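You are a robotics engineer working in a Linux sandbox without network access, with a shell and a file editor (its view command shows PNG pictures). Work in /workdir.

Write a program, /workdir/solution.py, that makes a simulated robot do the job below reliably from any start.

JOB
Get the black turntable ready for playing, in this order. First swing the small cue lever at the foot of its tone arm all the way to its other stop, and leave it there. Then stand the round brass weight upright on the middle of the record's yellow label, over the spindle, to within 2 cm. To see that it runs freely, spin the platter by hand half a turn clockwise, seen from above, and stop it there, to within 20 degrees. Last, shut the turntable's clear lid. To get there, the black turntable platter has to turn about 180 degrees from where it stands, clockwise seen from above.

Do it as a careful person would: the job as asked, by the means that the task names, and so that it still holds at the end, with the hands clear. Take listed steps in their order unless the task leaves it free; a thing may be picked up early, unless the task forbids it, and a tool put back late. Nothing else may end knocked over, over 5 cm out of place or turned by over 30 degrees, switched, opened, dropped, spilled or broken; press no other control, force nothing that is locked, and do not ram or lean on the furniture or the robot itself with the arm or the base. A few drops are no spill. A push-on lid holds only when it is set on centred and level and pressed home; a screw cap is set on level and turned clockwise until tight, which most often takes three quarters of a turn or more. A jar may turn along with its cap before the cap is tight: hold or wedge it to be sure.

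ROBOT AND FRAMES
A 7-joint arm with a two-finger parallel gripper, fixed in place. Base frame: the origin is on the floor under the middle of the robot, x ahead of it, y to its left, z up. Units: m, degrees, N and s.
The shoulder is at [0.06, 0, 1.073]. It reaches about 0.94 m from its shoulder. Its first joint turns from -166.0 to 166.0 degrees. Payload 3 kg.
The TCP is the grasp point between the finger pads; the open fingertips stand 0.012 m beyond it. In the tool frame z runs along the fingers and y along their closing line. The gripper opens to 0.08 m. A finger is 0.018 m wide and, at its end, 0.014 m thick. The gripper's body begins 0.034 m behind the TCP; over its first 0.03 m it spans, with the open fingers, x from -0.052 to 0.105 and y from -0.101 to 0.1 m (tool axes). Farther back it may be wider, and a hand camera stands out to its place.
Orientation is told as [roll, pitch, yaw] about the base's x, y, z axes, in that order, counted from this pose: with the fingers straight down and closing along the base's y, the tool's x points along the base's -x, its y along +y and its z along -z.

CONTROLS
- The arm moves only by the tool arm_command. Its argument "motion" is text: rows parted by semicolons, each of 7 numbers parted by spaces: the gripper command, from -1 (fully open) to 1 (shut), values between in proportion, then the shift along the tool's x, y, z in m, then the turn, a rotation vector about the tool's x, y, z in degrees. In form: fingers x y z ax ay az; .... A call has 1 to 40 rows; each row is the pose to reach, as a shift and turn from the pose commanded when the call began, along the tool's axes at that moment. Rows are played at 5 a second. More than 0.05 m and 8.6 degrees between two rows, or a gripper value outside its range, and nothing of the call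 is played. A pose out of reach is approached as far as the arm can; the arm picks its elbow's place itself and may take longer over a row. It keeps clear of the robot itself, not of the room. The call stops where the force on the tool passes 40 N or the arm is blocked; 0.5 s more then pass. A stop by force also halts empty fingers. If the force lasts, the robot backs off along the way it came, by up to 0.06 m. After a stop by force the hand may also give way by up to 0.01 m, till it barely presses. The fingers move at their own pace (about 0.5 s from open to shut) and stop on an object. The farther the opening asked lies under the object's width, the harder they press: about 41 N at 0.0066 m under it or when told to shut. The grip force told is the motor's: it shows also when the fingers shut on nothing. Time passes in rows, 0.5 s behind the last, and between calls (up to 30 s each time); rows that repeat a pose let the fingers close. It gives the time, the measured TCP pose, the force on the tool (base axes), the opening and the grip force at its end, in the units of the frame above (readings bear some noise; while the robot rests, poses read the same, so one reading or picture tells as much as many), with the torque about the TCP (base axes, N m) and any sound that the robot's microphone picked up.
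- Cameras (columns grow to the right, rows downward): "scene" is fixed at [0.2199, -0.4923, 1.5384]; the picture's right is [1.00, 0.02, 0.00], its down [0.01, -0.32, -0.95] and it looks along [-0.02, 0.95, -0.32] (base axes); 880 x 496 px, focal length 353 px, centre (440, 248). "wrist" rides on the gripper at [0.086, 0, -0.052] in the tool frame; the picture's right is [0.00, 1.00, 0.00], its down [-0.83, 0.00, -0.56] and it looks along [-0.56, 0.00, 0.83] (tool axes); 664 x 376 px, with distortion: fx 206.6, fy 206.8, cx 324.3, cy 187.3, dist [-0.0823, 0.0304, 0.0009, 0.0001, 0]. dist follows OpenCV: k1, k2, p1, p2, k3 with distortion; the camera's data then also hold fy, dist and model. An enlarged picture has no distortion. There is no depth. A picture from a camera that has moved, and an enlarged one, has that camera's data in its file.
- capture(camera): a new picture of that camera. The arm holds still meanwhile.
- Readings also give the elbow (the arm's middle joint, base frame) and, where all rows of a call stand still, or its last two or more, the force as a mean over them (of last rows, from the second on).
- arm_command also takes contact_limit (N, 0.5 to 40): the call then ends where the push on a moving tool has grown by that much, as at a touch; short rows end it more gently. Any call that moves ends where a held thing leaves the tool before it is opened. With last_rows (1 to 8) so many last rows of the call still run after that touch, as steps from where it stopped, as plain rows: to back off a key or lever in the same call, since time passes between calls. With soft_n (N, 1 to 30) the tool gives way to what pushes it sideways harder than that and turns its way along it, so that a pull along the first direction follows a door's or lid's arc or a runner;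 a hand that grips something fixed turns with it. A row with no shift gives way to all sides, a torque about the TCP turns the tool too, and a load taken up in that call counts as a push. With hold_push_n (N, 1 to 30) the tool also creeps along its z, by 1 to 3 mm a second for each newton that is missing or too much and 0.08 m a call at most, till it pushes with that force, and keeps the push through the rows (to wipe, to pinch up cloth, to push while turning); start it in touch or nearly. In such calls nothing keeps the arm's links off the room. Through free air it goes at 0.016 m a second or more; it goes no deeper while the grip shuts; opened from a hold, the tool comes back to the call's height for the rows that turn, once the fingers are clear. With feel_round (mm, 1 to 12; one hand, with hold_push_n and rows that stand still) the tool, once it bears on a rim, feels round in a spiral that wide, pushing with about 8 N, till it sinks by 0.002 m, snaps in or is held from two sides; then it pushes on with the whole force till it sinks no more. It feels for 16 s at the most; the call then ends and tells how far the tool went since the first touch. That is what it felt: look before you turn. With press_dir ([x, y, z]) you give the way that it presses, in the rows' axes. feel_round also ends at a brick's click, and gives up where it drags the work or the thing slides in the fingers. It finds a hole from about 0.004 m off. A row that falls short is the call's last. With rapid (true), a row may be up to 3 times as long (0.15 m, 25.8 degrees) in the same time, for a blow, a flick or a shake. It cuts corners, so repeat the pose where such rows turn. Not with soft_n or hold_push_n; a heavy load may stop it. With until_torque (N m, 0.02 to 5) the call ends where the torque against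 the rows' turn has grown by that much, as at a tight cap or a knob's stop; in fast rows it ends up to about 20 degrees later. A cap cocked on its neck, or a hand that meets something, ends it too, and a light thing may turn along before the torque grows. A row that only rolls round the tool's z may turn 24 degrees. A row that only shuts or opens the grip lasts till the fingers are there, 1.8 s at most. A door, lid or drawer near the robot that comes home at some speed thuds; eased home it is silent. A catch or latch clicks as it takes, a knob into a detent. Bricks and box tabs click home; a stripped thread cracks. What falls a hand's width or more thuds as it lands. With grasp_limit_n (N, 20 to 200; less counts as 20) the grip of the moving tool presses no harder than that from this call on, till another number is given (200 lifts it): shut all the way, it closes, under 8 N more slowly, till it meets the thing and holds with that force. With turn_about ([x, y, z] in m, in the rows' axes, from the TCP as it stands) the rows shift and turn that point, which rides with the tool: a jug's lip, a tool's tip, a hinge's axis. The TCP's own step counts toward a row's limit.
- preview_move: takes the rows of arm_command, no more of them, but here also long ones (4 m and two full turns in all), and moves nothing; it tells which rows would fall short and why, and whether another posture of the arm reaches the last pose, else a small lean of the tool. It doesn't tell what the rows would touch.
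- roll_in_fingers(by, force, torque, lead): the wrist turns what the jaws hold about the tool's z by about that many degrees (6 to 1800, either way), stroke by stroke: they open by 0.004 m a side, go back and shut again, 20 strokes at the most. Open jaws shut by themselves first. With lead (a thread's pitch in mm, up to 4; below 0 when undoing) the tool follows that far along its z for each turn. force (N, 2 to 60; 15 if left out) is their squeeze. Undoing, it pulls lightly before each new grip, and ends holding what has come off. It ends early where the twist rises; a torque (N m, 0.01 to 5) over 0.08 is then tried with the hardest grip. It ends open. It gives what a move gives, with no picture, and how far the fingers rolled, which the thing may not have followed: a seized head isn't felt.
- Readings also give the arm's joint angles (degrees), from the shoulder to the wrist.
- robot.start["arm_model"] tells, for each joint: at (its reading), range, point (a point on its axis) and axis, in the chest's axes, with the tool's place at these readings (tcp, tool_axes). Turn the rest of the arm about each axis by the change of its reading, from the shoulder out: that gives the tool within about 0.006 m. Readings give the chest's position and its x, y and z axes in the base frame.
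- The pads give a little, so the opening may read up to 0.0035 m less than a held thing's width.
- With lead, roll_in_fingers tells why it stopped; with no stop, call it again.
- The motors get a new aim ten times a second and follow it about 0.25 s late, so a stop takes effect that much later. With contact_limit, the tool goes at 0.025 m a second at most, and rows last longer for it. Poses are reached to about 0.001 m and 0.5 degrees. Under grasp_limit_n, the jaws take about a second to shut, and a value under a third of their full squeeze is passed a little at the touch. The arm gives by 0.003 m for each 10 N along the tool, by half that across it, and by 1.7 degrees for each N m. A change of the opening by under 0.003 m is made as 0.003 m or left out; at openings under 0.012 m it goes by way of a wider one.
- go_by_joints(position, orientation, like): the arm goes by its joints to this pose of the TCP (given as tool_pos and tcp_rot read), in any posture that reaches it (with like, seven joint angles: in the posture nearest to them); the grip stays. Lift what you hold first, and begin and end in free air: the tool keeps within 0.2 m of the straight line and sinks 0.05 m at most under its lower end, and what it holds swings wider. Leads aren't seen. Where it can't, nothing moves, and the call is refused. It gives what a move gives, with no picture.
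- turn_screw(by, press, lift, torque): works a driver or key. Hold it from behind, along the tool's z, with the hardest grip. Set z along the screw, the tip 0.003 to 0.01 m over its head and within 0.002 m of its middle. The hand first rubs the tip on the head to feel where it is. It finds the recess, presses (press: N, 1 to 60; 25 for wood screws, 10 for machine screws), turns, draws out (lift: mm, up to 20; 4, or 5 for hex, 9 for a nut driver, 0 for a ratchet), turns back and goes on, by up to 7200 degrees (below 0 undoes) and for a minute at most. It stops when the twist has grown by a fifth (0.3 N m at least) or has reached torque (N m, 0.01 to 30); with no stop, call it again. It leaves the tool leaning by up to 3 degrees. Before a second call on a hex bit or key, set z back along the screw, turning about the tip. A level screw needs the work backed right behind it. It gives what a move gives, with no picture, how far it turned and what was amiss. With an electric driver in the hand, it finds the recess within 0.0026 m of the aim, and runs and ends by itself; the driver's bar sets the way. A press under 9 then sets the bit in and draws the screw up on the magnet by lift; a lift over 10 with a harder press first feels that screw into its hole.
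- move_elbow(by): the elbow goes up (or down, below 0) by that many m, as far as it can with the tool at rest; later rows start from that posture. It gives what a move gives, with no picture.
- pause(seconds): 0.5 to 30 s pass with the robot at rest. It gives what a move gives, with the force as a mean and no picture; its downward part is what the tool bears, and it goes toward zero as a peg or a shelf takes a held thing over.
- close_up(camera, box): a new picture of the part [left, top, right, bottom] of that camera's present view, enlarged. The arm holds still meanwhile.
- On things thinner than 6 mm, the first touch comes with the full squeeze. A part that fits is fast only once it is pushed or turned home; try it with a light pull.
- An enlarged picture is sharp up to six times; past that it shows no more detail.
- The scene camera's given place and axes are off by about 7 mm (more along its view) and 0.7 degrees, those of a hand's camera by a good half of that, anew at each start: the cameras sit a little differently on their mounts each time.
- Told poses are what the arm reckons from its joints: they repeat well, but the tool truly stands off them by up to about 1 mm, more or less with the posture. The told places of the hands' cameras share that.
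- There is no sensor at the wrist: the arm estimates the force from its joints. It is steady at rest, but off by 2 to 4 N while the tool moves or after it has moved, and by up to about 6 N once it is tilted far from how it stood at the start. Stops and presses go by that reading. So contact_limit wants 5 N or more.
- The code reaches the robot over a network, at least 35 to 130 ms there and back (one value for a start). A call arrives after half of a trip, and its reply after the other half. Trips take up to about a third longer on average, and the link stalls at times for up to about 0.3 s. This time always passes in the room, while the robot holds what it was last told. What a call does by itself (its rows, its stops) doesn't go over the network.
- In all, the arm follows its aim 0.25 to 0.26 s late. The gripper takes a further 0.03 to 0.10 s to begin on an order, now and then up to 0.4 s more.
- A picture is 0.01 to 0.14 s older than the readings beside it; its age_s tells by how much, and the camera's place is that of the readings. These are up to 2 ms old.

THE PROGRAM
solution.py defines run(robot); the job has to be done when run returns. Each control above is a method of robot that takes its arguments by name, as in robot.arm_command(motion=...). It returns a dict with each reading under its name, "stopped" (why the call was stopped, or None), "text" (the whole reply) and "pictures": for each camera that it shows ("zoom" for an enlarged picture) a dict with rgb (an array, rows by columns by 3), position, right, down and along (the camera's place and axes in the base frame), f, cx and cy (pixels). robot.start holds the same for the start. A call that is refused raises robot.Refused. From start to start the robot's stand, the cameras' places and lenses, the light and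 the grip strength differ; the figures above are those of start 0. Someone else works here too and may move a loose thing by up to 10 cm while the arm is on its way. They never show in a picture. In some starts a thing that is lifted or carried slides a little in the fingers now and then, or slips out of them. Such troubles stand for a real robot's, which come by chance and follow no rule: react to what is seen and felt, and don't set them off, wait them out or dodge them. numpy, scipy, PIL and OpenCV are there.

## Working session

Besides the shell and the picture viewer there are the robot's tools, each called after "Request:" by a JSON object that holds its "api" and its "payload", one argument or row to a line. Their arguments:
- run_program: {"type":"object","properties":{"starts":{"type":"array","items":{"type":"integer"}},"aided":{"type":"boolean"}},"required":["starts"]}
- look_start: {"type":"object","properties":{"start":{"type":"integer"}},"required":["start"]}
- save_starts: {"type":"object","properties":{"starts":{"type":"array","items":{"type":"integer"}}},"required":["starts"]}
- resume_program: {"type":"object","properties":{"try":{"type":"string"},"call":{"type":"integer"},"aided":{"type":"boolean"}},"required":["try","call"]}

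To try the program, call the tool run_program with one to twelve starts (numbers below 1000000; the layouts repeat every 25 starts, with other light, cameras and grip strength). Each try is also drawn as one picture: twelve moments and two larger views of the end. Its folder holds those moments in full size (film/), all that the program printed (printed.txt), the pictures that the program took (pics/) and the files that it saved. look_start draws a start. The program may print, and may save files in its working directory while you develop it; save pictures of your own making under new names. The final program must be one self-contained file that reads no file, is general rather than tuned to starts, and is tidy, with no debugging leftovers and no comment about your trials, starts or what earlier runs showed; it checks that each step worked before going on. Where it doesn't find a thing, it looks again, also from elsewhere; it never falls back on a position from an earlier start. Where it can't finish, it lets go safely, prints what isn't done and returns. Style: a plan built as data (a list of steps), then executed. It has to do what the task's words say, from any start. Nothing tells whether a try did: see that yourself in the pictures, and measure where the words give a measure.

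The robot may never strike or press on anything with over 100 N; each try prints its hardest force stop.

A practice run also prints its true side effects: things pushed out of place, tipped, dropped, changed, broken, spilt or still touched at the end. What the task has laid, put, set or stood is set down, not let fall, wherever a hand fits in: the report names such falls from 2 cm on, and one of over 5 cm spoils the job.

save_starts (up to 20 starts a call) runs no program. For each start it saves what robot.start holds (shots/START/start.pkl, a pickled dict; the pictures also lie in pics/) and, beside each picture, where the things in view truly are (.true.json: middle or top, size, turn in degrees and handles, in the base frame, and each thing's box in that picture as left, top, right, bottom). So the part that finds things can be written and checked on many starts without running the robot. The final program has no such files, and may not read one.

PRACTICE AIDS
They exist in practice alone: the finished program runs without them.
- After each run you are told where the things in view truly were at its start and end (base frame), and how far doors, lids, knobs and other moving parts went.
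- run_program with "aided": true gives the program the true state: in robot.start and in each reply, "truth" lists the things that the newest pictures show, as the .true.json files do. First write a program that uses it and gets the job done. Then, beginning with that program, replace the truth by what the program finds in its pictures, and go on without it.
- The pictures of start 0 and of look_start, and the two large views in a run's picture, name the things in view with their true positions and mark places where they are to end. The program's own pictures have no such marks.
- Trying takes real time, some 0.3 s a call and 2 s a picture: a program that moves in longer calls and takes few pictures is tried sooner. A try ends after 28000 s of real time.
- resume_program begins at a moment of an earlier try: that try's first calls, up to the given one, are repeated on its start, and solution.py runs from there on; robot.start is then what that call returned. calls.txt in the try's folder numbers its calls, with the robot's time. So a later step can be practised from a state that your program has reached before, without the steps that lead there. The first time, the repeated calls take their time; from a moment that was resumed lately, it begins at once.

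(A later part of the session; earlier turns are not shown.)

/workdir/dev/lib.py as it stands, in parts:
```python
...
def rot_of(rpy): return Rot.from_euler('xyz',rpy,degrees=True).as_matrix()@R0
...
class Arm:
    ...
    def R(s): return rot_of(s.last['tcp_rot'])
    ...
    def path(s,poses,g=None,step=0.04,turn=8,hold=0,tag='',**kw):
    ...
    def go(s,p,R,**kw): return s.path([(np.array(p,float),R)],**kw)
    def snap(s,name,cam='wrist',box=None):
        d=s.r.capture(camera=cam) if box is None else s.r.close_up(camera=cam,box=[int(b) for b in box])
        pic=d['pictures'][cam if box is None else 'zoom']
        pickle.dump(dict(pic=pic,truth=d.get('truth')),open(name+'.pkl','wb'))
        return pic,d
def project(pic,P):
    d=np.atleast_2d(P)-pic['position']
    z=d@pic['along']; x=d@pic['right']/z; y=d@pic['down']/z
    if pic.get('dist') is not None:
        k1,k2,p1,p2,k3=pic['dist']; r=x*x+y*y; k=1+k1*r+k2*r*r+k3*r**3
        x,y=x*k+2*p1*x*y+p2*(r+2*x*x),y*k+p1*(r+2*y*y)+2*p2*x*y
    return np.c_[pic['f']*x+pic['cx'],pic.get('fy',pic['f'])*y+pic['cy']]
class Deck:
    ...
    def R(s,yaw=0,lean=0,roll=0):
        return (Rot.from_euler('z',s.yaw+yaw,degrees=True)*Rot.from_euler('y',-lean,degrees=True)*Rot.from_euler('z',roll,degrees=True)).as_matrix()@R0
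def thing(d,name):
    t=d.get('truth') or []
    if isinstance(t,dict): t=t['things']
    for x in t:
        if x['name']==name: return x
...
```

Request:
{"api": "run_program", "payload": {
  "starts": [0],
  "aided": true
}}

```text
start 0: the program ran to its end; ended at 14 s after 17 calls; force stops 0; side effects: none; picture: runs/004_start0/film.png
truly, at the start (base frame, m): brass weight middle [-0.015, 0.602, 0.986], turned -45.0 degrees; middle of the black turntable's record top [0.202, 0.632, 0.996], turned -45.0 degrees; black turntable platter middle [0.202, 0.632, 0.981], turned to -0.0 degrees (shut 0.0, open 360.0); turntable lid middle [0.361, 0.72, 1.188], turned to 75.0 degrees (shut 0.0, open 75.0)
truly, at the end (base frame, m): black turntable cue lever middle [0.394, 0.499, 0.985], turned to -0.0 degrees (shut 0.0, open 50.0); brass weight middle [-0.015, 0.602, 0.986], turned -45.0 degrees; middle of the black turntable's record top [0.202, 0.632, 0.996], turned -45.0 degrees; black turntable platter middle [0.202, 0.632, 0.981], turned to -0.0 degrees (shut 0.0, open 360.0); turntable lid middle [0.361, 0.72, 1.188], turned to 75.0 degrees (shut 0.0, open 75.0); stylus box lid middle [-0.055, 0.704, 0.916], turned to -0.0 degrees (shut 0.0, open 105.0); stylus box middle [-0.054, 0.705, 0.899], turned -45.0 degrees; record middle [0.202, 0.632, 0.995], turned -45.0 degrees; black turntable middle [0.228, 0.588, 0.952], turned -45.0 degrees; black turntable speed key middle [0.202, 0.385, 0.98], slid to -0.0 (shut 0.0, open 0.002); black turntable start key middle [0.231, 0.356, 0.98], slid to -0.0 (shut 0.0, open 0.002); disc tray middle [0.082, 0.613, 0.726], slid to 0.0 (shut 0.0, open 0.15)
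truly, parts that move: black turntable platter turns from 0 (shut) to 360 (open) degrees: -0 at the start, -0 to -0 on the way, -0 at the end; turntable lid turns from 0 (shut) to 75 (open) degrees: 75 at the start, 75 to 75 on the way, 75 at the end; black turntable speed key slides from 0 (shut) to 2 (open) mm: -0 at the start, -0 to -0 on the way, -0 at the end; black turntable start key slides from 0 (shut) to 2 (open) mm: -0 at the start, -0 to -0 on the way, -0 at the end; black turntable arm tube turns from 0 (shut) to 14 (open) degrees: -0.1 at the start, -0.1 to -0.1 on the way, -0.1 at the end; black turntable tonearm turns from 0 (shut) to 51 (open) degrees: -0 at the start, -0 to -0 on the way, -0 at the end; stylus box lid turns from 0 (shut) to 105 (open) degrees: -0 at the start, -0 to -0 on the way, -0 at the end; black turntable cue lever turns from 0 (shut) to 50 (open) degrees: -0 at the start, -0 to -0 on the way, -0 at the end
 0.002]}, {'name': 'record', 'centre': [0.202, 0.632, 0.995], 'size': [0.302, 0.302, 0.002], 'yaw': -45.0, 'tilt': 0, 'foot_top_z': [0.994, 0.996]}, {'name': 'black turntable start key', 'centre': [0.231, 0.356, 0.98], 'handles': [[0.231, 0.356, 0.982]], 'moves': 'slides', 'axis': [0.0, 0.0, -1.0], 'now': -0.0, 'shut_open': [0.0, 0.002]}, {'name': 'black turntable', 'centre': [0.228, 0.588, 0.952], 'size': [0.48, 0.398, 0.133], 'yaw': -45.0, 'tilt': 0, 'foot_top_z': [0.886, 1.019]}, {'name': 'black turntable arm tube', 'centre': [0.411, 0.558, 1.022], 'handles': [[0.263, 0.385, 1.027]], 'moves': 'turns', 'axis': [-0.71, 0.71, 0.0], 'pivot': [0.416, 0.564, 1.023], 'now': -0.1, 'shut_open': [0.0, 14.0]}, {'name': 'black turntable tonearm', 'centre': [0.416, 0.564, 1.016], 'handles': [[0.259, 0.406, 1.029]], 'moves': 'turns', 'axis':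 [0.0, 0.0, -1.0], 'pivot': [0.416, 0.564, 1.023], 'now': -0.0, 'shut_open': [0.0, 51.0]}, {'name': 'stylus box lid', 'centre': [-0.055, 0.704, 0.916], 'handles': [[-0.098, 0.661, 0.916]], 'moves': 'turns', 'axis': [-0.71, 0.71, 0.0], 'pivot': [-0.012, 0.747, 0.912], 'now': -0.0, 'shut_open': [0.0, 105.0]}, {'name': 'stylus box', 'centre': [-0.054, 0.705, 0.899], 'size': [0.074, 0.12, 0.026], 'yaw': -45.0, 'tilt': 0, 'foot_top_z': [0.886, 0.912]}]
1.61 times; it has an f, cx and cy of its own (377, 664, 3) {'position': array([0.0565, 0.4151, 1.2727]), 'right': array([-0.7074,  0.7069,  0.0033]), 'down': array([0.5845, 0.5822, 0.5651]), 'along': array([ 0.3976,  0.4017, -0.825 ]), 'f': 333.0, 'cx': 333.3, 'cy': 148.4, 'age_s': 0.11}
lever t 6.8 p [0.3153, 0.4344, 1.0986] [0.3, 0.2, 45.1] F [-0.8, -0.9, 0.7] M [0.13, -0.1, 0.01] w 0.0801 0.2 q [44.1, -8.8, 14.6, 124.2, 2.9, 64.5, 12.3] stop None {"joints allow a turn about the tool's z of": [110.0, -220.0]}
lever t 9.0 p [0.3713, 0.42, 1.1004] [0.0, 0.0, 89.8] F [-1.9, -0.9, 0.9] M [0.07, -0.21, 0.01] w 0.0801 0.1 q [43.4, -5.6, 9.7, 120.5, 1.0, 65.0, -37.2] stop None {"joints allow a turn about the tool's z of": [150.0, -170.0]}
over t 11.6 p [0.1163, 0.4758, 1.2191] [-0.4, -0.2, 45.0] F [-0.4, 0.7, -0.9] M [-0.16, -0.01, 0.14] w 0.0801 0.1 q [51.3, -16.9, 27.6, 112.8, 7.4, 82.3, 31.9] stop None {"joints allow a turn about the tool's z of": [90.0, -250.0]}
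weight t 13.6 p [-0.0335, 0.5842, 1.101] [0.2, 0.0, 45.1] F [-0.6, 0.2, -1.7] M [0.06, -0.07, 0.0] w 0.0801 0.0 q [59.1, 8.3, 42.2, 106.1, -6.0, 67.6, 58.1] stop None {"joints allow a turn about the tool's z of": [60.0, -300.0]}
```

```bash
cd /workdir; ls -R runs/004_start0 | head -80; cat runs/004_start0/calls.txt | cut -c1-200; cut -c1-2500 runs/004_start0/printed.txt | head -50
```

```text
runs/004_start0:
calls.txt
film
film.png
lev.pkl
lev2.pkl
lev2_z.pkl
lev_z.pkl
over.pkl
over_lever.pkl
over_z.pkl
pics
printed.txt
sc.pkl
sc_z.pkl
solution.py
w.pkl
w_z.pkl

runs/004_start0/film:
00_0s.png
01_0s.png
02_7s.png
03_7s.png
04_7s.png
05_14s.png
06_14s.png
07_14s.png
08_14s.png
09_14s.png
10_14s.png
11_14s.png

runs/004_start0/pics:
000_scene.json
000_scene.png
000_wrist.json
000_wrist.png
003_wrist.json
003_wrist.png
004_zoom.json
004_zoom.png
005_zoom.json
005_zoom.png
008_wrist.json
008_wrist.png
009_zoom.json
009_zoom.png
011_wrist.json
011_wrist.png
012_zoom.json
012_zoom.png
016_wrist.json
016_wrist.png
017_zoom.json
017_zoom.png
018_scene.json
018_scene.png
019_zoom.json
019_zoom.png
1 2.6 s arm_command
2 4.4 s arm_command
3 4.6 s capture
4 4.8 s close_up
5 5.0 s close_up
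6 6.8 s arm_command
7 7.0 s capture
8 7.1 s close_up
9 9.0 s arm_command
10 9.2 s capture
11 9.3 s close_up
12 11.6 s arm_command
13 13.6 s arm_command
14 13.8 s capture
15 13.9 s close_up
16 14.1 s capture
17 14.2 s close_up
up t 2.6 p [0.0957, 0.4558, 1.4497] [-0.2, -0.1, 45.0] F [0.6, -1.1, -1.0] M [0.1, 0.06, -0.01] w 0.0801 0.0 q [53.8, -0.1, 31.8, 59.3, -0.2, 120.9, 40.4] stop None {"joints allow a turn about the tool's z of": [70.0, -240.0]}
t: 2.6
tool_pos: [0.0957, 0.4558, 1.4497]
tcp_rot: [-0.2, -0.1, 45.0]
force: [0.6, -1.1, -1.0]
moment: [0.1, 0.06, -0.01]
gripper_width: 0.0801
grip_force: 0.0
joint angles: [53.8, -0.1, 31.8, 59.3, -0.2, 120.9, 40.4]
elbow: [0.066, 0.0819, 1.389]
joints allow a turn about the tool's z of: [70.0, -240.0]
chest position: [0.0, 0.0, 1.0731]
chest axes: [[1.0, 0.0001, -0.0001], [-0.0001, 1.0, -0.0001], [0.0001, 0.0001, 1.0]]
[]
over t 4.4 p [0.117, 0.4756, 1.2205] [0.1, -0.1, 45.0] F [0.5, -0.6, 1.2] M [0.05, -0.1, 0.06] w 0.0801 0.1 q [53.5, -16.6, 25.5, 112.8, 7.2, 82.2, 32.1] stop None {"joints allow a turn about the tool's z of": [90.0, -250.0]}
taken [{'name': 'black turntable cue lever', 'centre': [0.394, 0.499, 0.985], 'handles': [[0.389, 0.494, 0.986]], 'moves': 'turns', 'axis': [-0.71, 0.71, 0.0], 'pivot': [0.413, 0.518, 0.98], 'now': -0.0, 'shut_open': [0.0, 50.0]}, {'name': 'brass weight', 'centre': [-0.015, 0.602, 0.986], 'size': [0.043, 0.043, 0.04], 'yaw': -45.0, 'tilt': 0, 'foot_top_z': [0.966, 1.006]}, {'name': "middle of the black turntable's record", 'top': [0.202, 0.632, 0.996], 'size': [0.045, 0.045], 'yaw': -45.0}, {'name': 'black turntable platter', 'centre': [0.202, 0.632, 0.981], 'moves': 'turns', 'axis': [0.0, 0.0, -1.0], 'pivot': [0.202, 0.632, 0.969], 'now': -0.0, 'shut_open': [0.0, 360.0]}, {'name': 'turntable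 lid', 'centre': [0.361, 0.72, 1.188], 'handles': [[0.331, 0.69, 1.369]], 'moves': 'turns', 'axis': [-0.71, 0.71, 0.0], 'pivot': [0.366, 0.725, 0.982], 'now': 75.0, 'shut_open': [0.0, 75.0]}, {'name': 'black turntable speed key', 'centre': [0.202, 0.385, 0.98], 'handles': [[0.202, 0.385, 0.982]], 'moves': 'slides', 'axis': [0.0, 0.0, -1.0], 'now': -0.0, 'shut_open': [0.0, 0.002]}, {'name': 'record', 'centre': [0.202, 0.632, 0.995], 'size': [0.302, 0.302, 0.002], 'yaw': -45.0, 'tilt': 0, 'foot_top_z': [0.994, 0.996]}, {'name': 'black turntable start key', 'centre': [0.231, 0.356, 0.98], 'handles': [[0.231, 0.356, 0.982]], 'moves': 'slides', 'axis': [0.0, 0.0, -1.0], 'now': -0.0, 'shut_open': [0.0, 0.002]}, {'name': 'black turntable', 'centre': [0.228, 0.588, 0.952], 'size': [0.48, 0.398, 0.133], 'yaw': -45.0, 'tilt': 0, 'foot_top_z': [0.886, 1.019]}, {'name': 'black turntable arm tube', 'centre': [0.411, 0.558, 1.022], 'handles': [[0.263, 0.385, 1.027]], 'moves': 'turns', 'axis': [-0.71, 0.71, 0.0], 'pivot': [0.416, 0.564, 1.023], 'now': -0.1, 'shut_open': [0.0, 14.0]}, {'name': 'black turntable tonearm', 'centre': [0.416, 0.564, 1.016], 'handles': [[0.259, 0.406, 1.029]], 'moves': 'turns', 'axis': [0.0, 0.0, -1.0], 'pivot': [0.416, 0.564, 1.023], 'now': -0.0, 'shut_open': [0.0, 51.0]}, {'name': 'stylus box lid', 'centre': [-0.055, 0.704, 0.916], 'handles': [[-0.098, 0.661, 0.916]], 'moves': 'turns', 'axis': [-0.71, 0.71, 0.0], 'pivot': [-0.012, 0.747, 0.912], 'now': -0.0, 'shut_open': [0.0, 105.0]}, {'name': 'stylus box', 'centre': [-0.054, 0.705, 0.899], 'size': [0.074, 0.12, 0.026], 'yaw': -45.0, 'tilt': 0, 'foot_top_z': [0.886, 0.912]}]
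1.61 times; it has an f, cx and cy of its own (377, 664, 3) {'position': array([0.0565, 0.4151, 1.2727]), 'right': array([-0.7074,  0.7069,  0.0033]), 'down': array([0.5845, 0.5822, 0.5651]), 'along': array([ 0.3976,  0.4017, -0.825 ]), 'f': 333.0, 'cx': 333.3, 'cy': 148.4, 'age_s': 0.11}
lever t 6.8 p [0.3153, 0.4344, 1.0986] [0.3, 0.2, 45.1] F [-0.8, -0.9, 0.7] M [0.13, -0.1, 0.01] w 0.0801 0.2 q [44.1, -8.8, 14.6, 124.2, 2.9, 64.5, 12.3] stop None {"joints allow a turn about the tool's z of": [110.0, -220.0]}
lever t 9.0 p [0.3713, 0.42, 1.1004] [0.0, 0.0, 89.8] F [-1.9, -0.9, 0.9] M [0.07, -0.21, 0.01] w 0.0801 0.1 q [43.4, -5.6, 9.7, 120.5, 1.0, 65.0, -37.2] stop None {"joints allow a turn about the tool's z of": [150.0, -170.0]}
over t 11.6 p [0.1163, 0.4758, 1.2191] [-0.4, -0.2, 45.0] F [-0.4, 0.7, -0.9] M [-0.16, -0.01, 0.14] w 0.0801 0.1 q [51.3, -16.9, 27.6, 112.8, 7.4, 82.3, 31.9] stop None {"joints allow a turn about the tool's z of": [90.0, -250.0]}
weight t 13.6 p [-0.0335, 0.5842, 1.101] [0.2, 0.0, 45.1] F [-0.6, 0.2, -1.7] M [0.06, -0.07, 0.0] w 0.0801 0.0 q [59.1, 8.3, 42.2, 106.1, -6.0, 67.6, 58.1] stop None {"joints allow a turn about the tool's z of": [60.0, -300.0]}
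```

```bash
cd /workdir; cat > dev/sheet.py <<'E'
import sys,cv2,numpy as np,pickle
def load(f):
    if f.endswith('.pkl'): return np.ascontiguousarray(pickle.load(open(f,'rb'))['pic']['rgb'][:,:,::-1])
    return cv2.imread(f)
def sheet(files,n,w=664,gamma=1.0):
    L=[]
    for f in files:
        a=load(f) if isinstance(f,str) else f
        a=cv2.resize(a,(w,int(w*376/664)),interpolation=cv2.INTER_AREA if a.shape[1]>w else cv2.INTER_CUBIC)
        a=(255*(a/255.)**gamma).astype(np.uint8)
        if isinstance(f,str): cv2.putText(a,'/'.join(f.split('/')[-3:])[-40:],(3,12),0,0.4,(0,255,255),1)
        L.append(a)
    while len(L)%n: L.append(np.zeros_like(L[0]))
    return np.vstack([np.hstack(L[i:i+n]) for i in range(0,len(L),n)])
if __name__=='__main__':
    cv2.imwrite(sys.argv[1],sheet(sys.argv[5:],int(sys.argv[2]),int(sys.argv[3]),float(sys.argv[4])))
E
cd runs/004_start0; python3 ../../dev/sheet.py ../../pics/a.png 2 800 0.6 over.pkl over_z.pkl lev_z.pkl lev2_z.pkl w_z.pkl sc_z.pkl
```

```text
(no output)
```

View /workdir/pics/a.png

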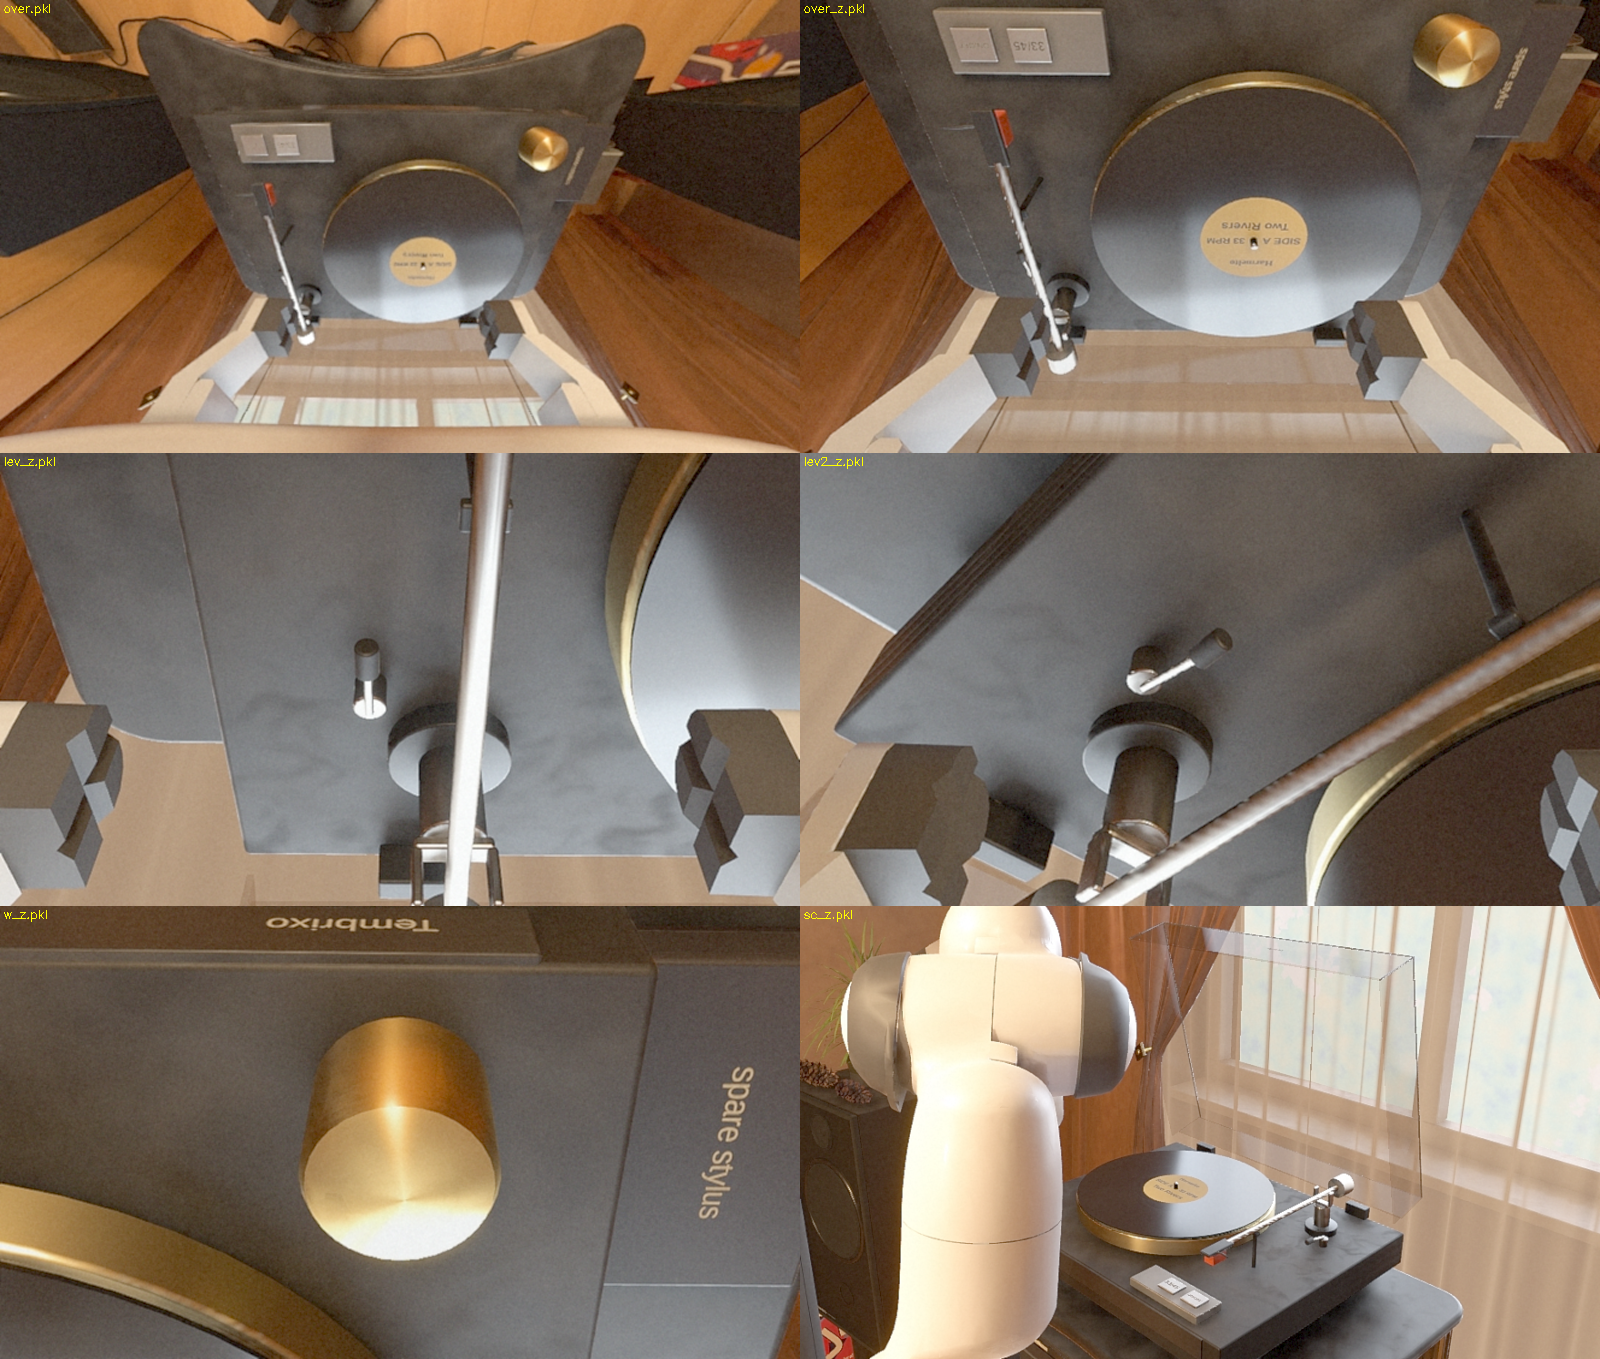

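```bash
cd /workdir; cat > dev/e2.py <<'E'
def run(robot):
    a=Arm(robot); D=Deck(thing(robot.start,'black turntable platter')['pivot'])
    a.go(D.P(0.05,-0.25,1.40),D.R(),tag='up')
    a.go(D.P(0.05,-0.15,1.30),D.R(lean=60),tag='lid')
    a.snap('lid1')
    a.go(D.P(0.30,-0.15,1.25),D.R(yaw=30,lean=55),tag='lid')
    a.snap('lid2')
    a.go(D.P(0.30,-0.25,1.30),D.R(),tag='lid')
    P=np.array([0.42,-0.02,1.36])
    a.go(P,rot_of([0,0,0]),tag='show')
    pic=a.snap('sc',cam='scene')[0]
    def z(n,h,dz):
        x,y=project(pic,P+[0,0,dz])[0]
        a.snap(n,cam='scene',box=[x-h*880/496,y-h,x+h*880/496,y+h])
    z('g1',90,0.07); z('g1z',42,0.02)
    a.go(P,rot_of([0,0,-70]),tag='show')
    z('g2',90,0.07); z('g2z',42,0.02)
    a.go(P,rot_of([0,0,-70]),g=1,hold=4,tag='show')
    z('g3z',42,0.02)
    a.snap('closed',box=[230,230,430,343])
E
cat dev/lib.py dev/e2.py > solution.py
```

```text
(no output)
```

Request:
{"api": "run_program", "payload": {
  "starts": [0],
  "aided": true
}}

```text
start 0: the program ran to its end; ended at 17 s after 16 calls; force stops 0; side effects: none; picture: runs/005_start0/film.png
truly, at the start (base frame, m): brass weight middle [-0.015, 0.602, 0.986], turned -45.0 degrees; middle of the black turntable's record top [0.202, 0.632, 0.996], turned -45.0 degrees; black turntable platter middle [0.202, 0.632, 0.981], turned to -0.0 degrees (shut 0.0, open 360.0); turntable lid middle [0.361, 0.72, 1.188], turned to 75.0 degrees (shut 0.0, open 75.0)
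truly, at the end (base frame, m): brass weight middle [-0.015, 0.602, 0.986], turned -45.0 degrees; middle of the black turntable's record top [0.202, 0.632, 0.996], turned -45.0 degrees; black turntable platter middle [0.202, 0.632, 0.981], turned to -0.0 degrees (shut 0.0, open 360.0); turntable lid middle [0.361, 0.72, 1.188], turned to 75.0 degrees (shut 0.0, open 75.0)
truly, parts that move: black turntable platter turns from 0 (shut) to 360 (open) degrees: -0 at the start, -0 to -0 on the way, -0 at the end; turntable lid turns from 0 (shut) to 75 (open) degrees: 75 at the start, 75 to 75 on the way, 75 at the end; black turntable speed key slides from 0 (shut) to 2 (open) mm: -0 at the start, -0 to -0 on the way, -0 at the end; black turntable start key slides from 0 (shut) to 2 (open) mm: -0 at the start, -0 to -0 on the way, -0 at the end; black turntable arm tube turns from 0 (shut) to 14 (open) degrees: -0.1 at the start, -0.1 to -0.1 on the way, -0.1 at the end; black turntable tonearm turns from 0 (shut) to 51 (open) degrees: -0 at the start, -0 to -0 on the way, -0 at the end; black turntable cue lever turns from 0 (shut) to 50 (open) degrees: -0 at the start, -0 to -0 on the way, -0 at the end
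up t 2.4 p [0.0596, 0.4208, 1.3994] [0.0, -0.1, 45.1] F [0.2, -1.4, -0.5] M [0.16, 0.1, 0.03] w 0.0801 0.0 q [78.5, -15.1, 8.8, 85.2, 2.3, 109.6, 42.8] stop None {"joints allow a turn about the tool's z of": [50.0, -260.0]}
lid t 4.7 p [0.1323, 0.4894, 1.3003] [-0.2, -59.9, 45.0] F [-0.6, -0.8, 2.4] M [-0.15, -0.02, 0.09] w 0.0801 0.1 q [67.2, -34.3, 17.3, 135.5, -45.6, 36.8, 68.4] stop None {"joints allow a turn about the tool's z of": [70.0, -290.0]}
lid t 6.9 p [0.3079, 0.3143, 1.2489] [0.3, -55.1, 75.0] F [-1.4, -0.9, 1.4] M [-0.12, -0.08, -0.01] w 0.0801 0.2 q [91.7, -67.4, -39.6, 156.2, -38.3, 31.2, 2.9] stop None {"joints allow a turn about the tool's z of": [180.0, -230.0]}
lid t 9.3 p [0.2375, 0.2432, 1.3009] [-0.3, -0.1, 44.7] F [-0.2, -0.7, -0.7] M [0.0, -0.06, 0.13] w 0.0801 0.1 q [86.1, -45.8, -17.6, 122.1, -13.1, 102.1, 26.3] stop None {"joints allow a turn about the tool's z of": [140.0, -280.0]}
show t 11.9 p [0.4208, -0.0206, 1.3592] [0.1, 0.1, 0.3] F [-0.8, 0.9, -0.1] M [-0.15, -0.23, 0.07] w 0.0801 0.1 q [69.6, -45.1, -37.4, 101.6, -28.0, 114.3, 28.7] stop None {"joints allow a turn about the tool's z of": [110.0, -300.0]}
show t 14.8 p [0.4199, -0.0192, 1.3592] [0.0, 0.0, -70.4] F [-1.5, 0.0, 0.6] M [0.04, -0.16, 0.11] w 0.0801 0.0 q [49.1, -36.5, -30.3, 103.0, -18.4, 108.7, 88.3] stop None {"joints allow a turn about the tool's z of": [40.0, -360.0]}
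show t 16.8 p [0.4198, -0.0201, 1.3603] [0.0, 0.0, -69.6] F [-1.5, 0.2, 0.7] M [-0.05, -0.21, 0.11] w 0.0 20.3 q [49.3, -36.5, -30.4, 102.8, -18.5, 108.8, 87.5] stop None {'mean force': [-1.59, 0.17, 0.68], "joints allow a turn about the tool's z of": [40.0, -360.0]}
```

```bash
cd /workdir/runs/005_start0; python3 ../../dev/sheet.py ../../pics/a.png 2 800 0.7 g1.pkl g2.pkl g1z.pkl g2z.pkl g3z.pkl closed.pkl lid1.pkl lid2.pkl
```

```text
(no output)
```

View /workdir/pics/a.png

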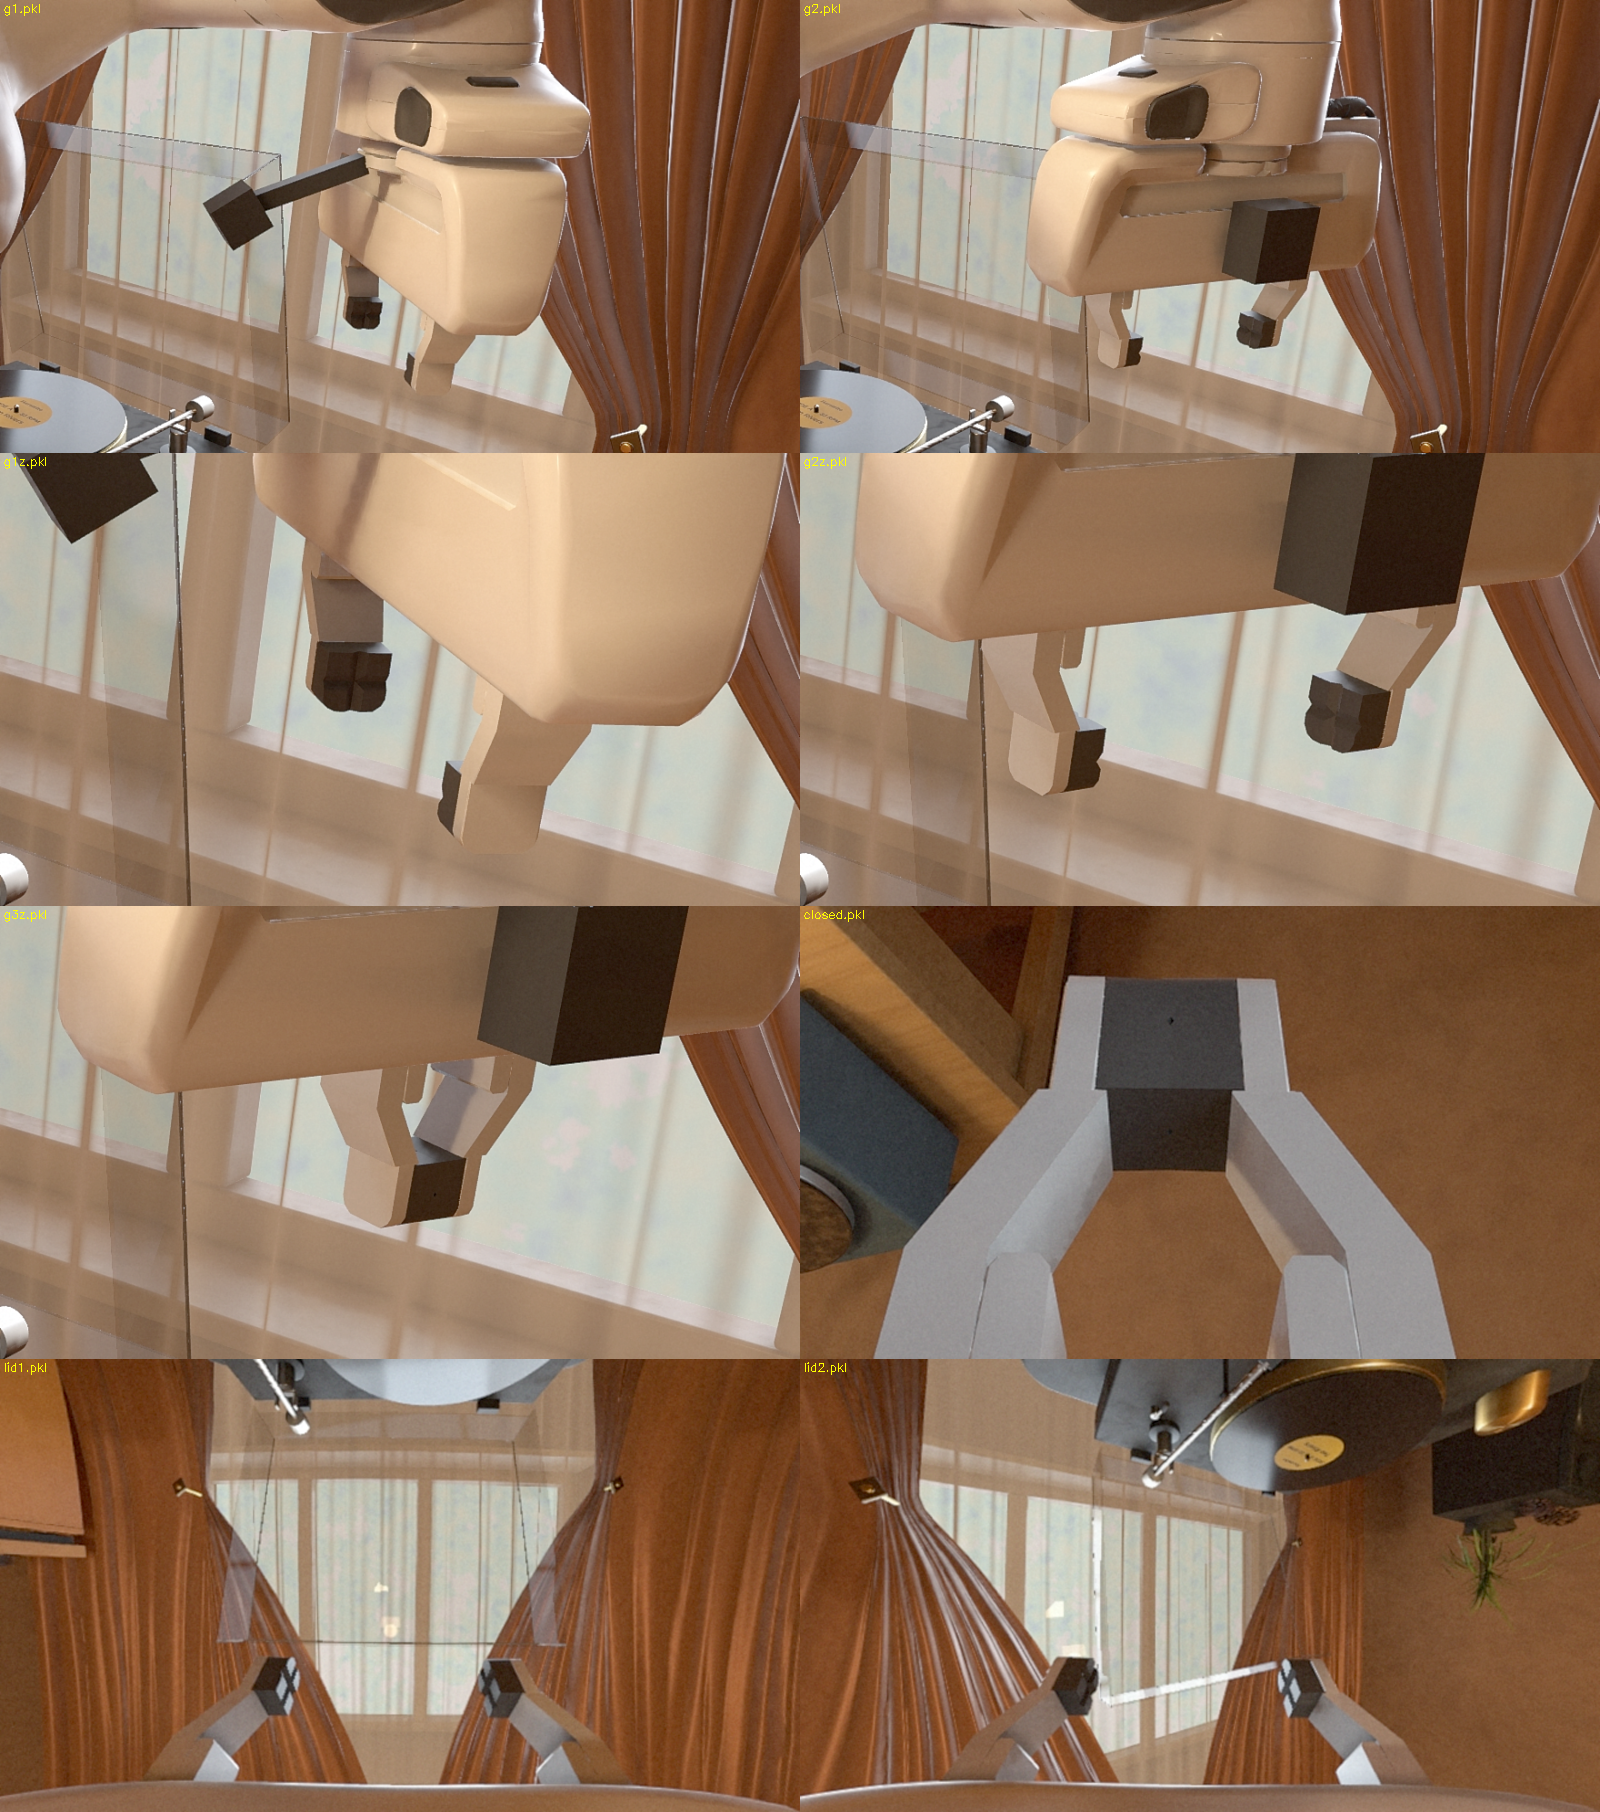

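```bash
cd /workdir; cat > dev/m1.py <<'E'
import sys; sys.path.insert(0,'dev')
from lib import *
D=Deck([0.202,0.632])
def ray(pic,px):
    x=(px[0]-pic['cx'])/pic['f']; y=(px[1]-pic['cy'])/pic.get('fy',pic['f'])
    if pic.get('dist') is not None:
        K=np.array([[pic['f'],0,pic['cx']],[0,pic['fy'],pic['cy']],[0,0,1]])
        x,y=cv2.undistortPoints(np.array([[px]],float),K,np.array(pic['dist']))[0,0]
    return pic['along']+x*pic['right']+y*pic['down']
def onu(pic,px,u):
    r=ray(pic,px); t=(u-D.L(pic['position'])[0])/(r@D.u); return D.L(pic['position']+t*r)
def lidc(L,a=75):
    dv,dz=L[1]-0.182,L[2]-0.982; a=np.radians(a)
    return np.round([L[0],-dv*np.cos(a)+dz*np.sin(a), dv*np.sin(a)+dz*np.cos(a)],4)
ld=lambda f: pickle.load(open(f,'rb'))['pic']
if __name__=='__main__':
    s=ld('runs/004_start0/sc_z.pkl'); h,w=s['rgb'].shape[:2]; print(h,w)
    for n,px,u in [('TR',(615,49),.285),('rimR',(580,76),.285),('TL',(365,18),-.185),('rimL',(333,31),-.185),('BR',(622,291),.285),('BRb',(595,312),.285)]:
        L=onu(s,(px[0]*w/800,px[1]*h/453),u); print(n,L.round(3),lidc(L))
    def tri(obs):
        A=np.zeros((3,3));b=np.zeros(3)
        for pic,px,sc in obs:
            h,w=pic['rgb'].shape[:2]
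            r=ray(pic,(px[0]*w/800,px[1]*h/453)); r/=np.linalg.norm(r); M=np.eye(3)-np.outer(r,r); A+=M; b+=M@pic['position']
        return D.L(np.linalg.solve(A,b))
    l1=ld('runs/005_start0/lid1.pkl'); l2=ld('runs/005_start0/lid2.pkl')
    for n,obs in [('rimR',[(s,(580,76),1),(l1,(218,283),1)]),('rimL',[(s,(333,31),1),(l1,(565,286),1)]),('TR',[(s,(615,49),1),(l1,(250,283),1)]),('TL',[(s,(365,18),1),(l1,(535,286),1)])]:
        L=tri(obs); print(n,L.round(3),lidc(L))
    a=s['rgb'][:,:,::-1]; cv2.imwrite('pics/a.png',cv2.resize((255*(a/255.)**0.7).astype(np.uint8)[:,w//3:],None,fx=2,fy=2,interpolation=cv2.INTER_CUBIC))
E
python3 dev/m1.py
```

```text
496 880
TR [0.285 0.145 1.389] [0.285  0.4029 0.0699]
rimR [0.285 0.068 1.364] [ 0.285   0.399  -0.0113]
TL [-0.185  0.149  1.391] [-0.185   0.4035  0.0745]
rimL [-0.185  0.078  1.376] [-0.185   0.4072  0.0014]
BR [0.285 0.232 1.023] [0.285  0.0265 0.0586]
BRb [0.285 0.158 1.014] [ 0.285   0.0372 -0.0147]
rimR [0.282 0.077 1.357] [ 0.2816  0.3896 -0.0044]
rimL [-0.208  0.105  1.368] [-0.208   0.3933  0.0254]
TR [0.283 0.154 1.382] [0.2826 0.3931 0.0768]
TL [-0.197  0.165  1.386] [-0.1967  0.395   0.0885]
```

View /workdir/pics/a.png

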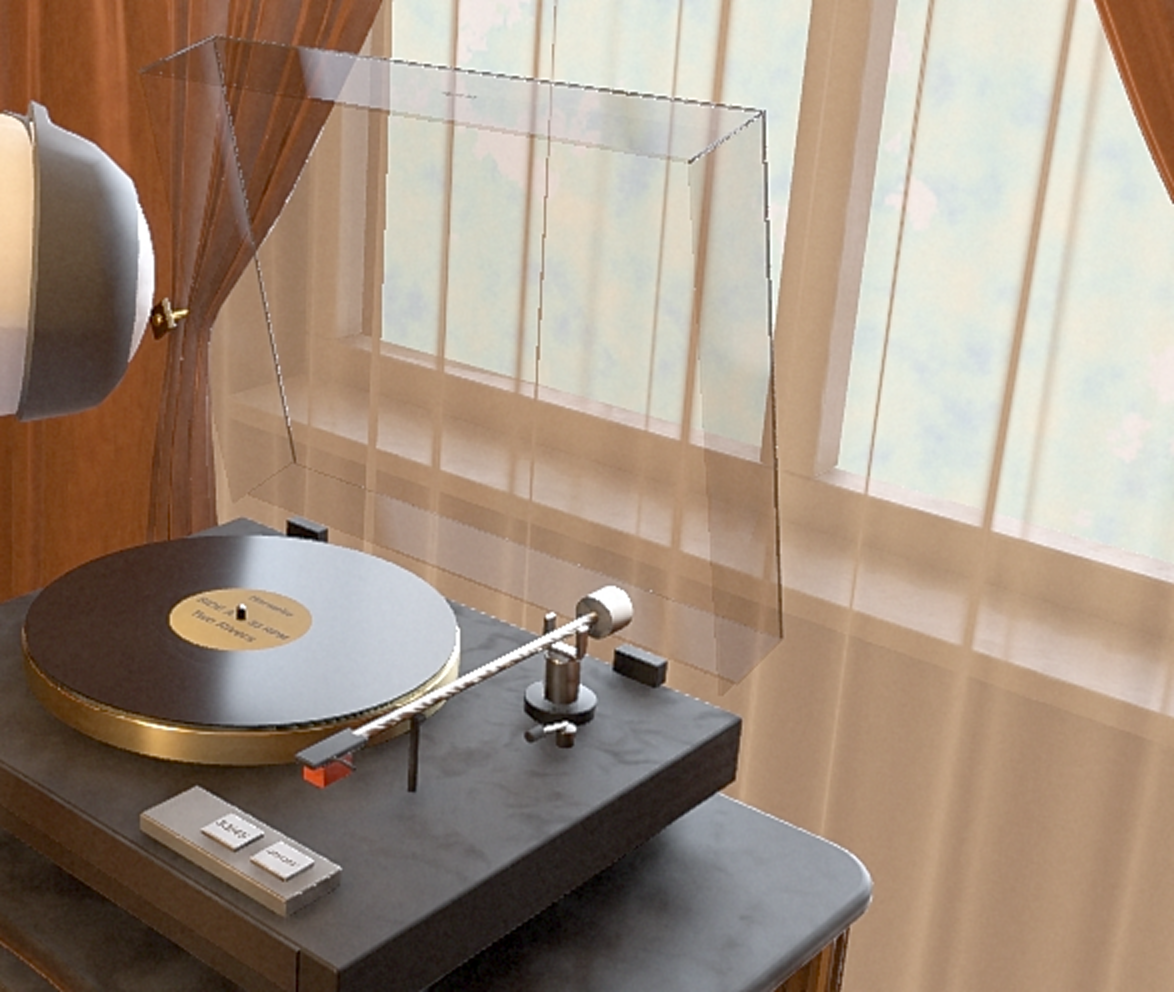

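```bash
cd /workdir; cat > dev/e3.py <<'E'
def run(robot):
    a=Arm(robot); D=Deck(thing(robot.start,'black turntable platter')['pivot'])
    def LP(u,r,h,ang):
        t=np.radians(ang); return D.P(u,0.182-r*np.cos(t)+h*np.sin(t),0.982+r*np.sin(t)+h*np.cos(t))
    def state(n):
        pic,d=a.snap(n,cam='scene'); print('LID',thing(d,'turntable lid'))
    a.go(D.P(0.2,-0.15,1.45),D.R(lean=20,roll=90),g=1,tag='up')
    a.go(D.P(0.22,-0.05,1.44),D.R(lean=35,roll=179),tag='up')
    R=lambda ang: D.R(lean=max(0,35-(75-ang)*0.8),roll=179)
    a.go(LP(0.22,0.425,0.095,75),R(75),tag='above')
    state('s0')
    a.go(LP(0.22,0.389,0.10,75),R(75),contact_limit=6,tag='behind')
    x,y=project(a.snap('sc',cam='scene')[0],a.p)[0]
    a.snap('z1',cam='scene',box=[x-100,y-56,x+100,y+56])
    ang=75
    for to in (68,58,48,38,25,12):
        a.path([(LP(0.22,0.387,0.085,t),R(t)) for t in np.linspace(ang,to,6)],step=0.015,hold=2,tag='pull%d'%to)
        state('p%d'%to)
        a.go(LP(0.22,0.387,0.10,to),R(to),tag='back')
        robot.pause(seconds=2)
        state('b%d'%to)
        ang=to
E
cat dev/lib.py dev/e3.py > solution.py
```

```text
(no output)
```

Request:
{"api": "run_program", "payload": {
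  "starts": [0],
  "aided": true
}}

```text
start 0: the program ran to its end; ended at 51 s after 37 calls; force stops 0; side effects: none; picture: runs/006_start0/film.png
truly, at the start (base frame, m): brass weight middle [-0.015, 0.602, 0.986], turned -45.0 degrees; middle of the black turntable's record top [0.202, 0.632, 0.996], turned -45.0 degrees; black turntable platter middle [0.202, 0.632, 0.981], turned to -0.0 degrees (shut 0.0, open 360.0); turntable lid middle [0.361, 0.72, 1.188], turned to 75.0 degrees (shut 0.0, open 75.0)
truly, at the end (base frame, m): brass weight middle [-0.015, 0.602, 0.986], turned -45.0 degrees; middle of the black turntable's record top [0.202, 0.632, 0.996], turned -45.0 degrees; black turntable platter middle [0.202, 0.632, 0.981], turned to -0.0 degrees (shut 0.0, open 360.0); turntable lid middle [0.236, 0.595, 1.074], turned to 13.6 degrees (shut 0.0, open 75.0); black turntable start key middle [0.231, 0.356, 0.98], slid to -0.0 (shut 0.0, open 0.002); black turntable speed key middle [0.202, 0.385, 0.98], slid to -0.0 (shut 0.0, open 0.002); black turntable arm tube middle [0.411, 0.558, 1.022], turned to -0.1 degrees (shut 0.0, open 14.0); record middle [0.202, 0.632, 0.995], turned -45.0 degrees; black turntable middle [0.228, 0.588, 0.952], turned -45.0 degrees
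truly, parts that move: black turntable platter turns from 0 (shut) to 360 (open) degrees: -0 at the start, -0 to -0 on the way, -0 at the end; turntable lid turns from 0 (shut) to 75 (open) degrees: 75 at the start, 13.6 to 75 on the way, 13.6 at the end; black turntable arm tube turns from 0 (shut) to 14 (open) degrees: -0.1 at the start, -0.1 to -0.1 on the way, -0.1 at the end; black turntable tonearm turns from 0 (shut) to 51 (open) degrees: -0 at the start, -0 to -0 on the way, 0 at the end; black turntable start key slides from 0 (shut) to 2 (open) mm: -0 at the start, -0 to -0 on the way, -0 at the end; black turntable speed key slides from 0 (shut) to 2 (open) mm: -0 at the start, -0 to -0 on the way, -0 at the end
tre': [0.277, 0.636, 1.145], 'handles': [[0.177, 0.537, 1.267]], 'moves': 'turns', 'axis': [-0.71, 0.71, 0.0], 'pivot': [0.366, 0.725, 0.982], 'now': 39.2, 'shut_open': [0.0, 75.0]}
back t 33.7 p [0.3138, 0.4339, 1.2994] [0.1, 5.4, -136.1] F [-2.4, 0.6, -0.2] M [0.0, -0.28, 0.01] w 0.0 20.8 q [79.3, -12.4, -16.3, 99.4, -5.3, 87.4, -160.6] stop None {"joints allow a turn about the tool's z of": [280.0, -50.0]}
LID {'name': 'turntable lid', 'centre': [0.277, 0.636, 1.145], 'handles': [[0.177, 0.537, 1.267]], 'moves': 'turns', 'axis': [-0.71, 0.71, 0.0], 'pivot': [0.366, 0.725, 0.982], 'now': 39.2, 'shut_open': [0.0, 75.0]}
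pull25 t 39.9 p [0.2643, 0.3815, 1.2226] [-0.2, -0.1, -135.8] F [0.0, 0.0, 0.5] M [-0.03, -0.06, 0.11] w 0.0 21.3 q [78.7, -23.6, -13.7, 120.0, -5.3, 83.0, -157.5] stop None {'mean force': [0.09, 0.19, 0.53], "joints allow a turn about the tool's z of": [290.0, -90.0]}
LID {'name': 'turntable lid', 'centre': [0.254, 0.613, 1.113], 'handles': [[0.138, 0.497, 1.201]], 'moves': 'turns', 'axis': [-0.71, 0.71, 0.0], 'pivot': [0.366, 0.725, 0.982], 'now': 26.5, 'shut_open': [0.0, 75.0]}
back t 40.9 p [0.2674, 0.387, 1.2362] [-0.2, -0.1, -135.8] F [0.0, -0.8, 0.0] M [0.08, -0.01, -0.03] w 0.0 20.7 q [78.7, -22.2, -13.7, 116.8, -4.9, 84.9, -157.8] stop None {"joints allow a turn about the tool's z of": [290.0, -90.0]}
LID {'name': 'turntable lid', 'centre': [0.254, 0.613, 1.113], 'handles': [[0.138, 0.497, 1.201]], 'moves': 'turns', 'axis': [-0.71, 0.71, 0.0], 'pivot': [0.366, 0.725, 0.982], 'now': 26.5, 'shut_open': [0.0, 75.0]}
pull12 t 47.0 p [0.232, 0.3499, 1.1456] [0.1, 0.3, -136.3] F [0.2, 1.0, -0.7] M [-0.16, 0.04, 0.05] w 0.0 20.8 q [79.0, -31.5, -12.6, 137.7, -7.1, 73.1, -153.5] stop None {'mean force': [0.18, 1.07, -0.58], "joints allow a turn about the tool's z of": [300.0, -100.0]}
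LID {'name': 'turntable lid', 'centre': [0.236, 0.595, 1.074], 'handles': [[0.109, 0.468, 1.124]], 'moves': 'turns', 'axis': [-0.71, 0.71, 0.0], 'pivot': [0.366, 0.725, 0.982], 'now': 13.6, 'shut_open': [0.0, 75.0]}
back t 48.0 p [0.2329, 0.3528, 1.16] [0.1, -0.2, -135.9] F [-0.7, -0.2, -1.4] M [-0.05, 0.01, 0.06] w 0.0 20.8 q [79.2, -30.9, -12.6, 135.0, -6.7, 75.5, -154.1] stop None {"joints allow a turn about the tool's z of": [300.0, -100.0]}
LID {'name': 'turntable lid', 'centre': [0.236, 0.595, 1.074], 'handles': [[0.109, 0.468, 1.124]], 'moves': 'turns', 'axis': [-0.71, 0.71, 0.0], 'pivot': [0.366, 0.725, 0.982], 'now': 13.6, 'shut_open': [0.0, 75.0]}
```

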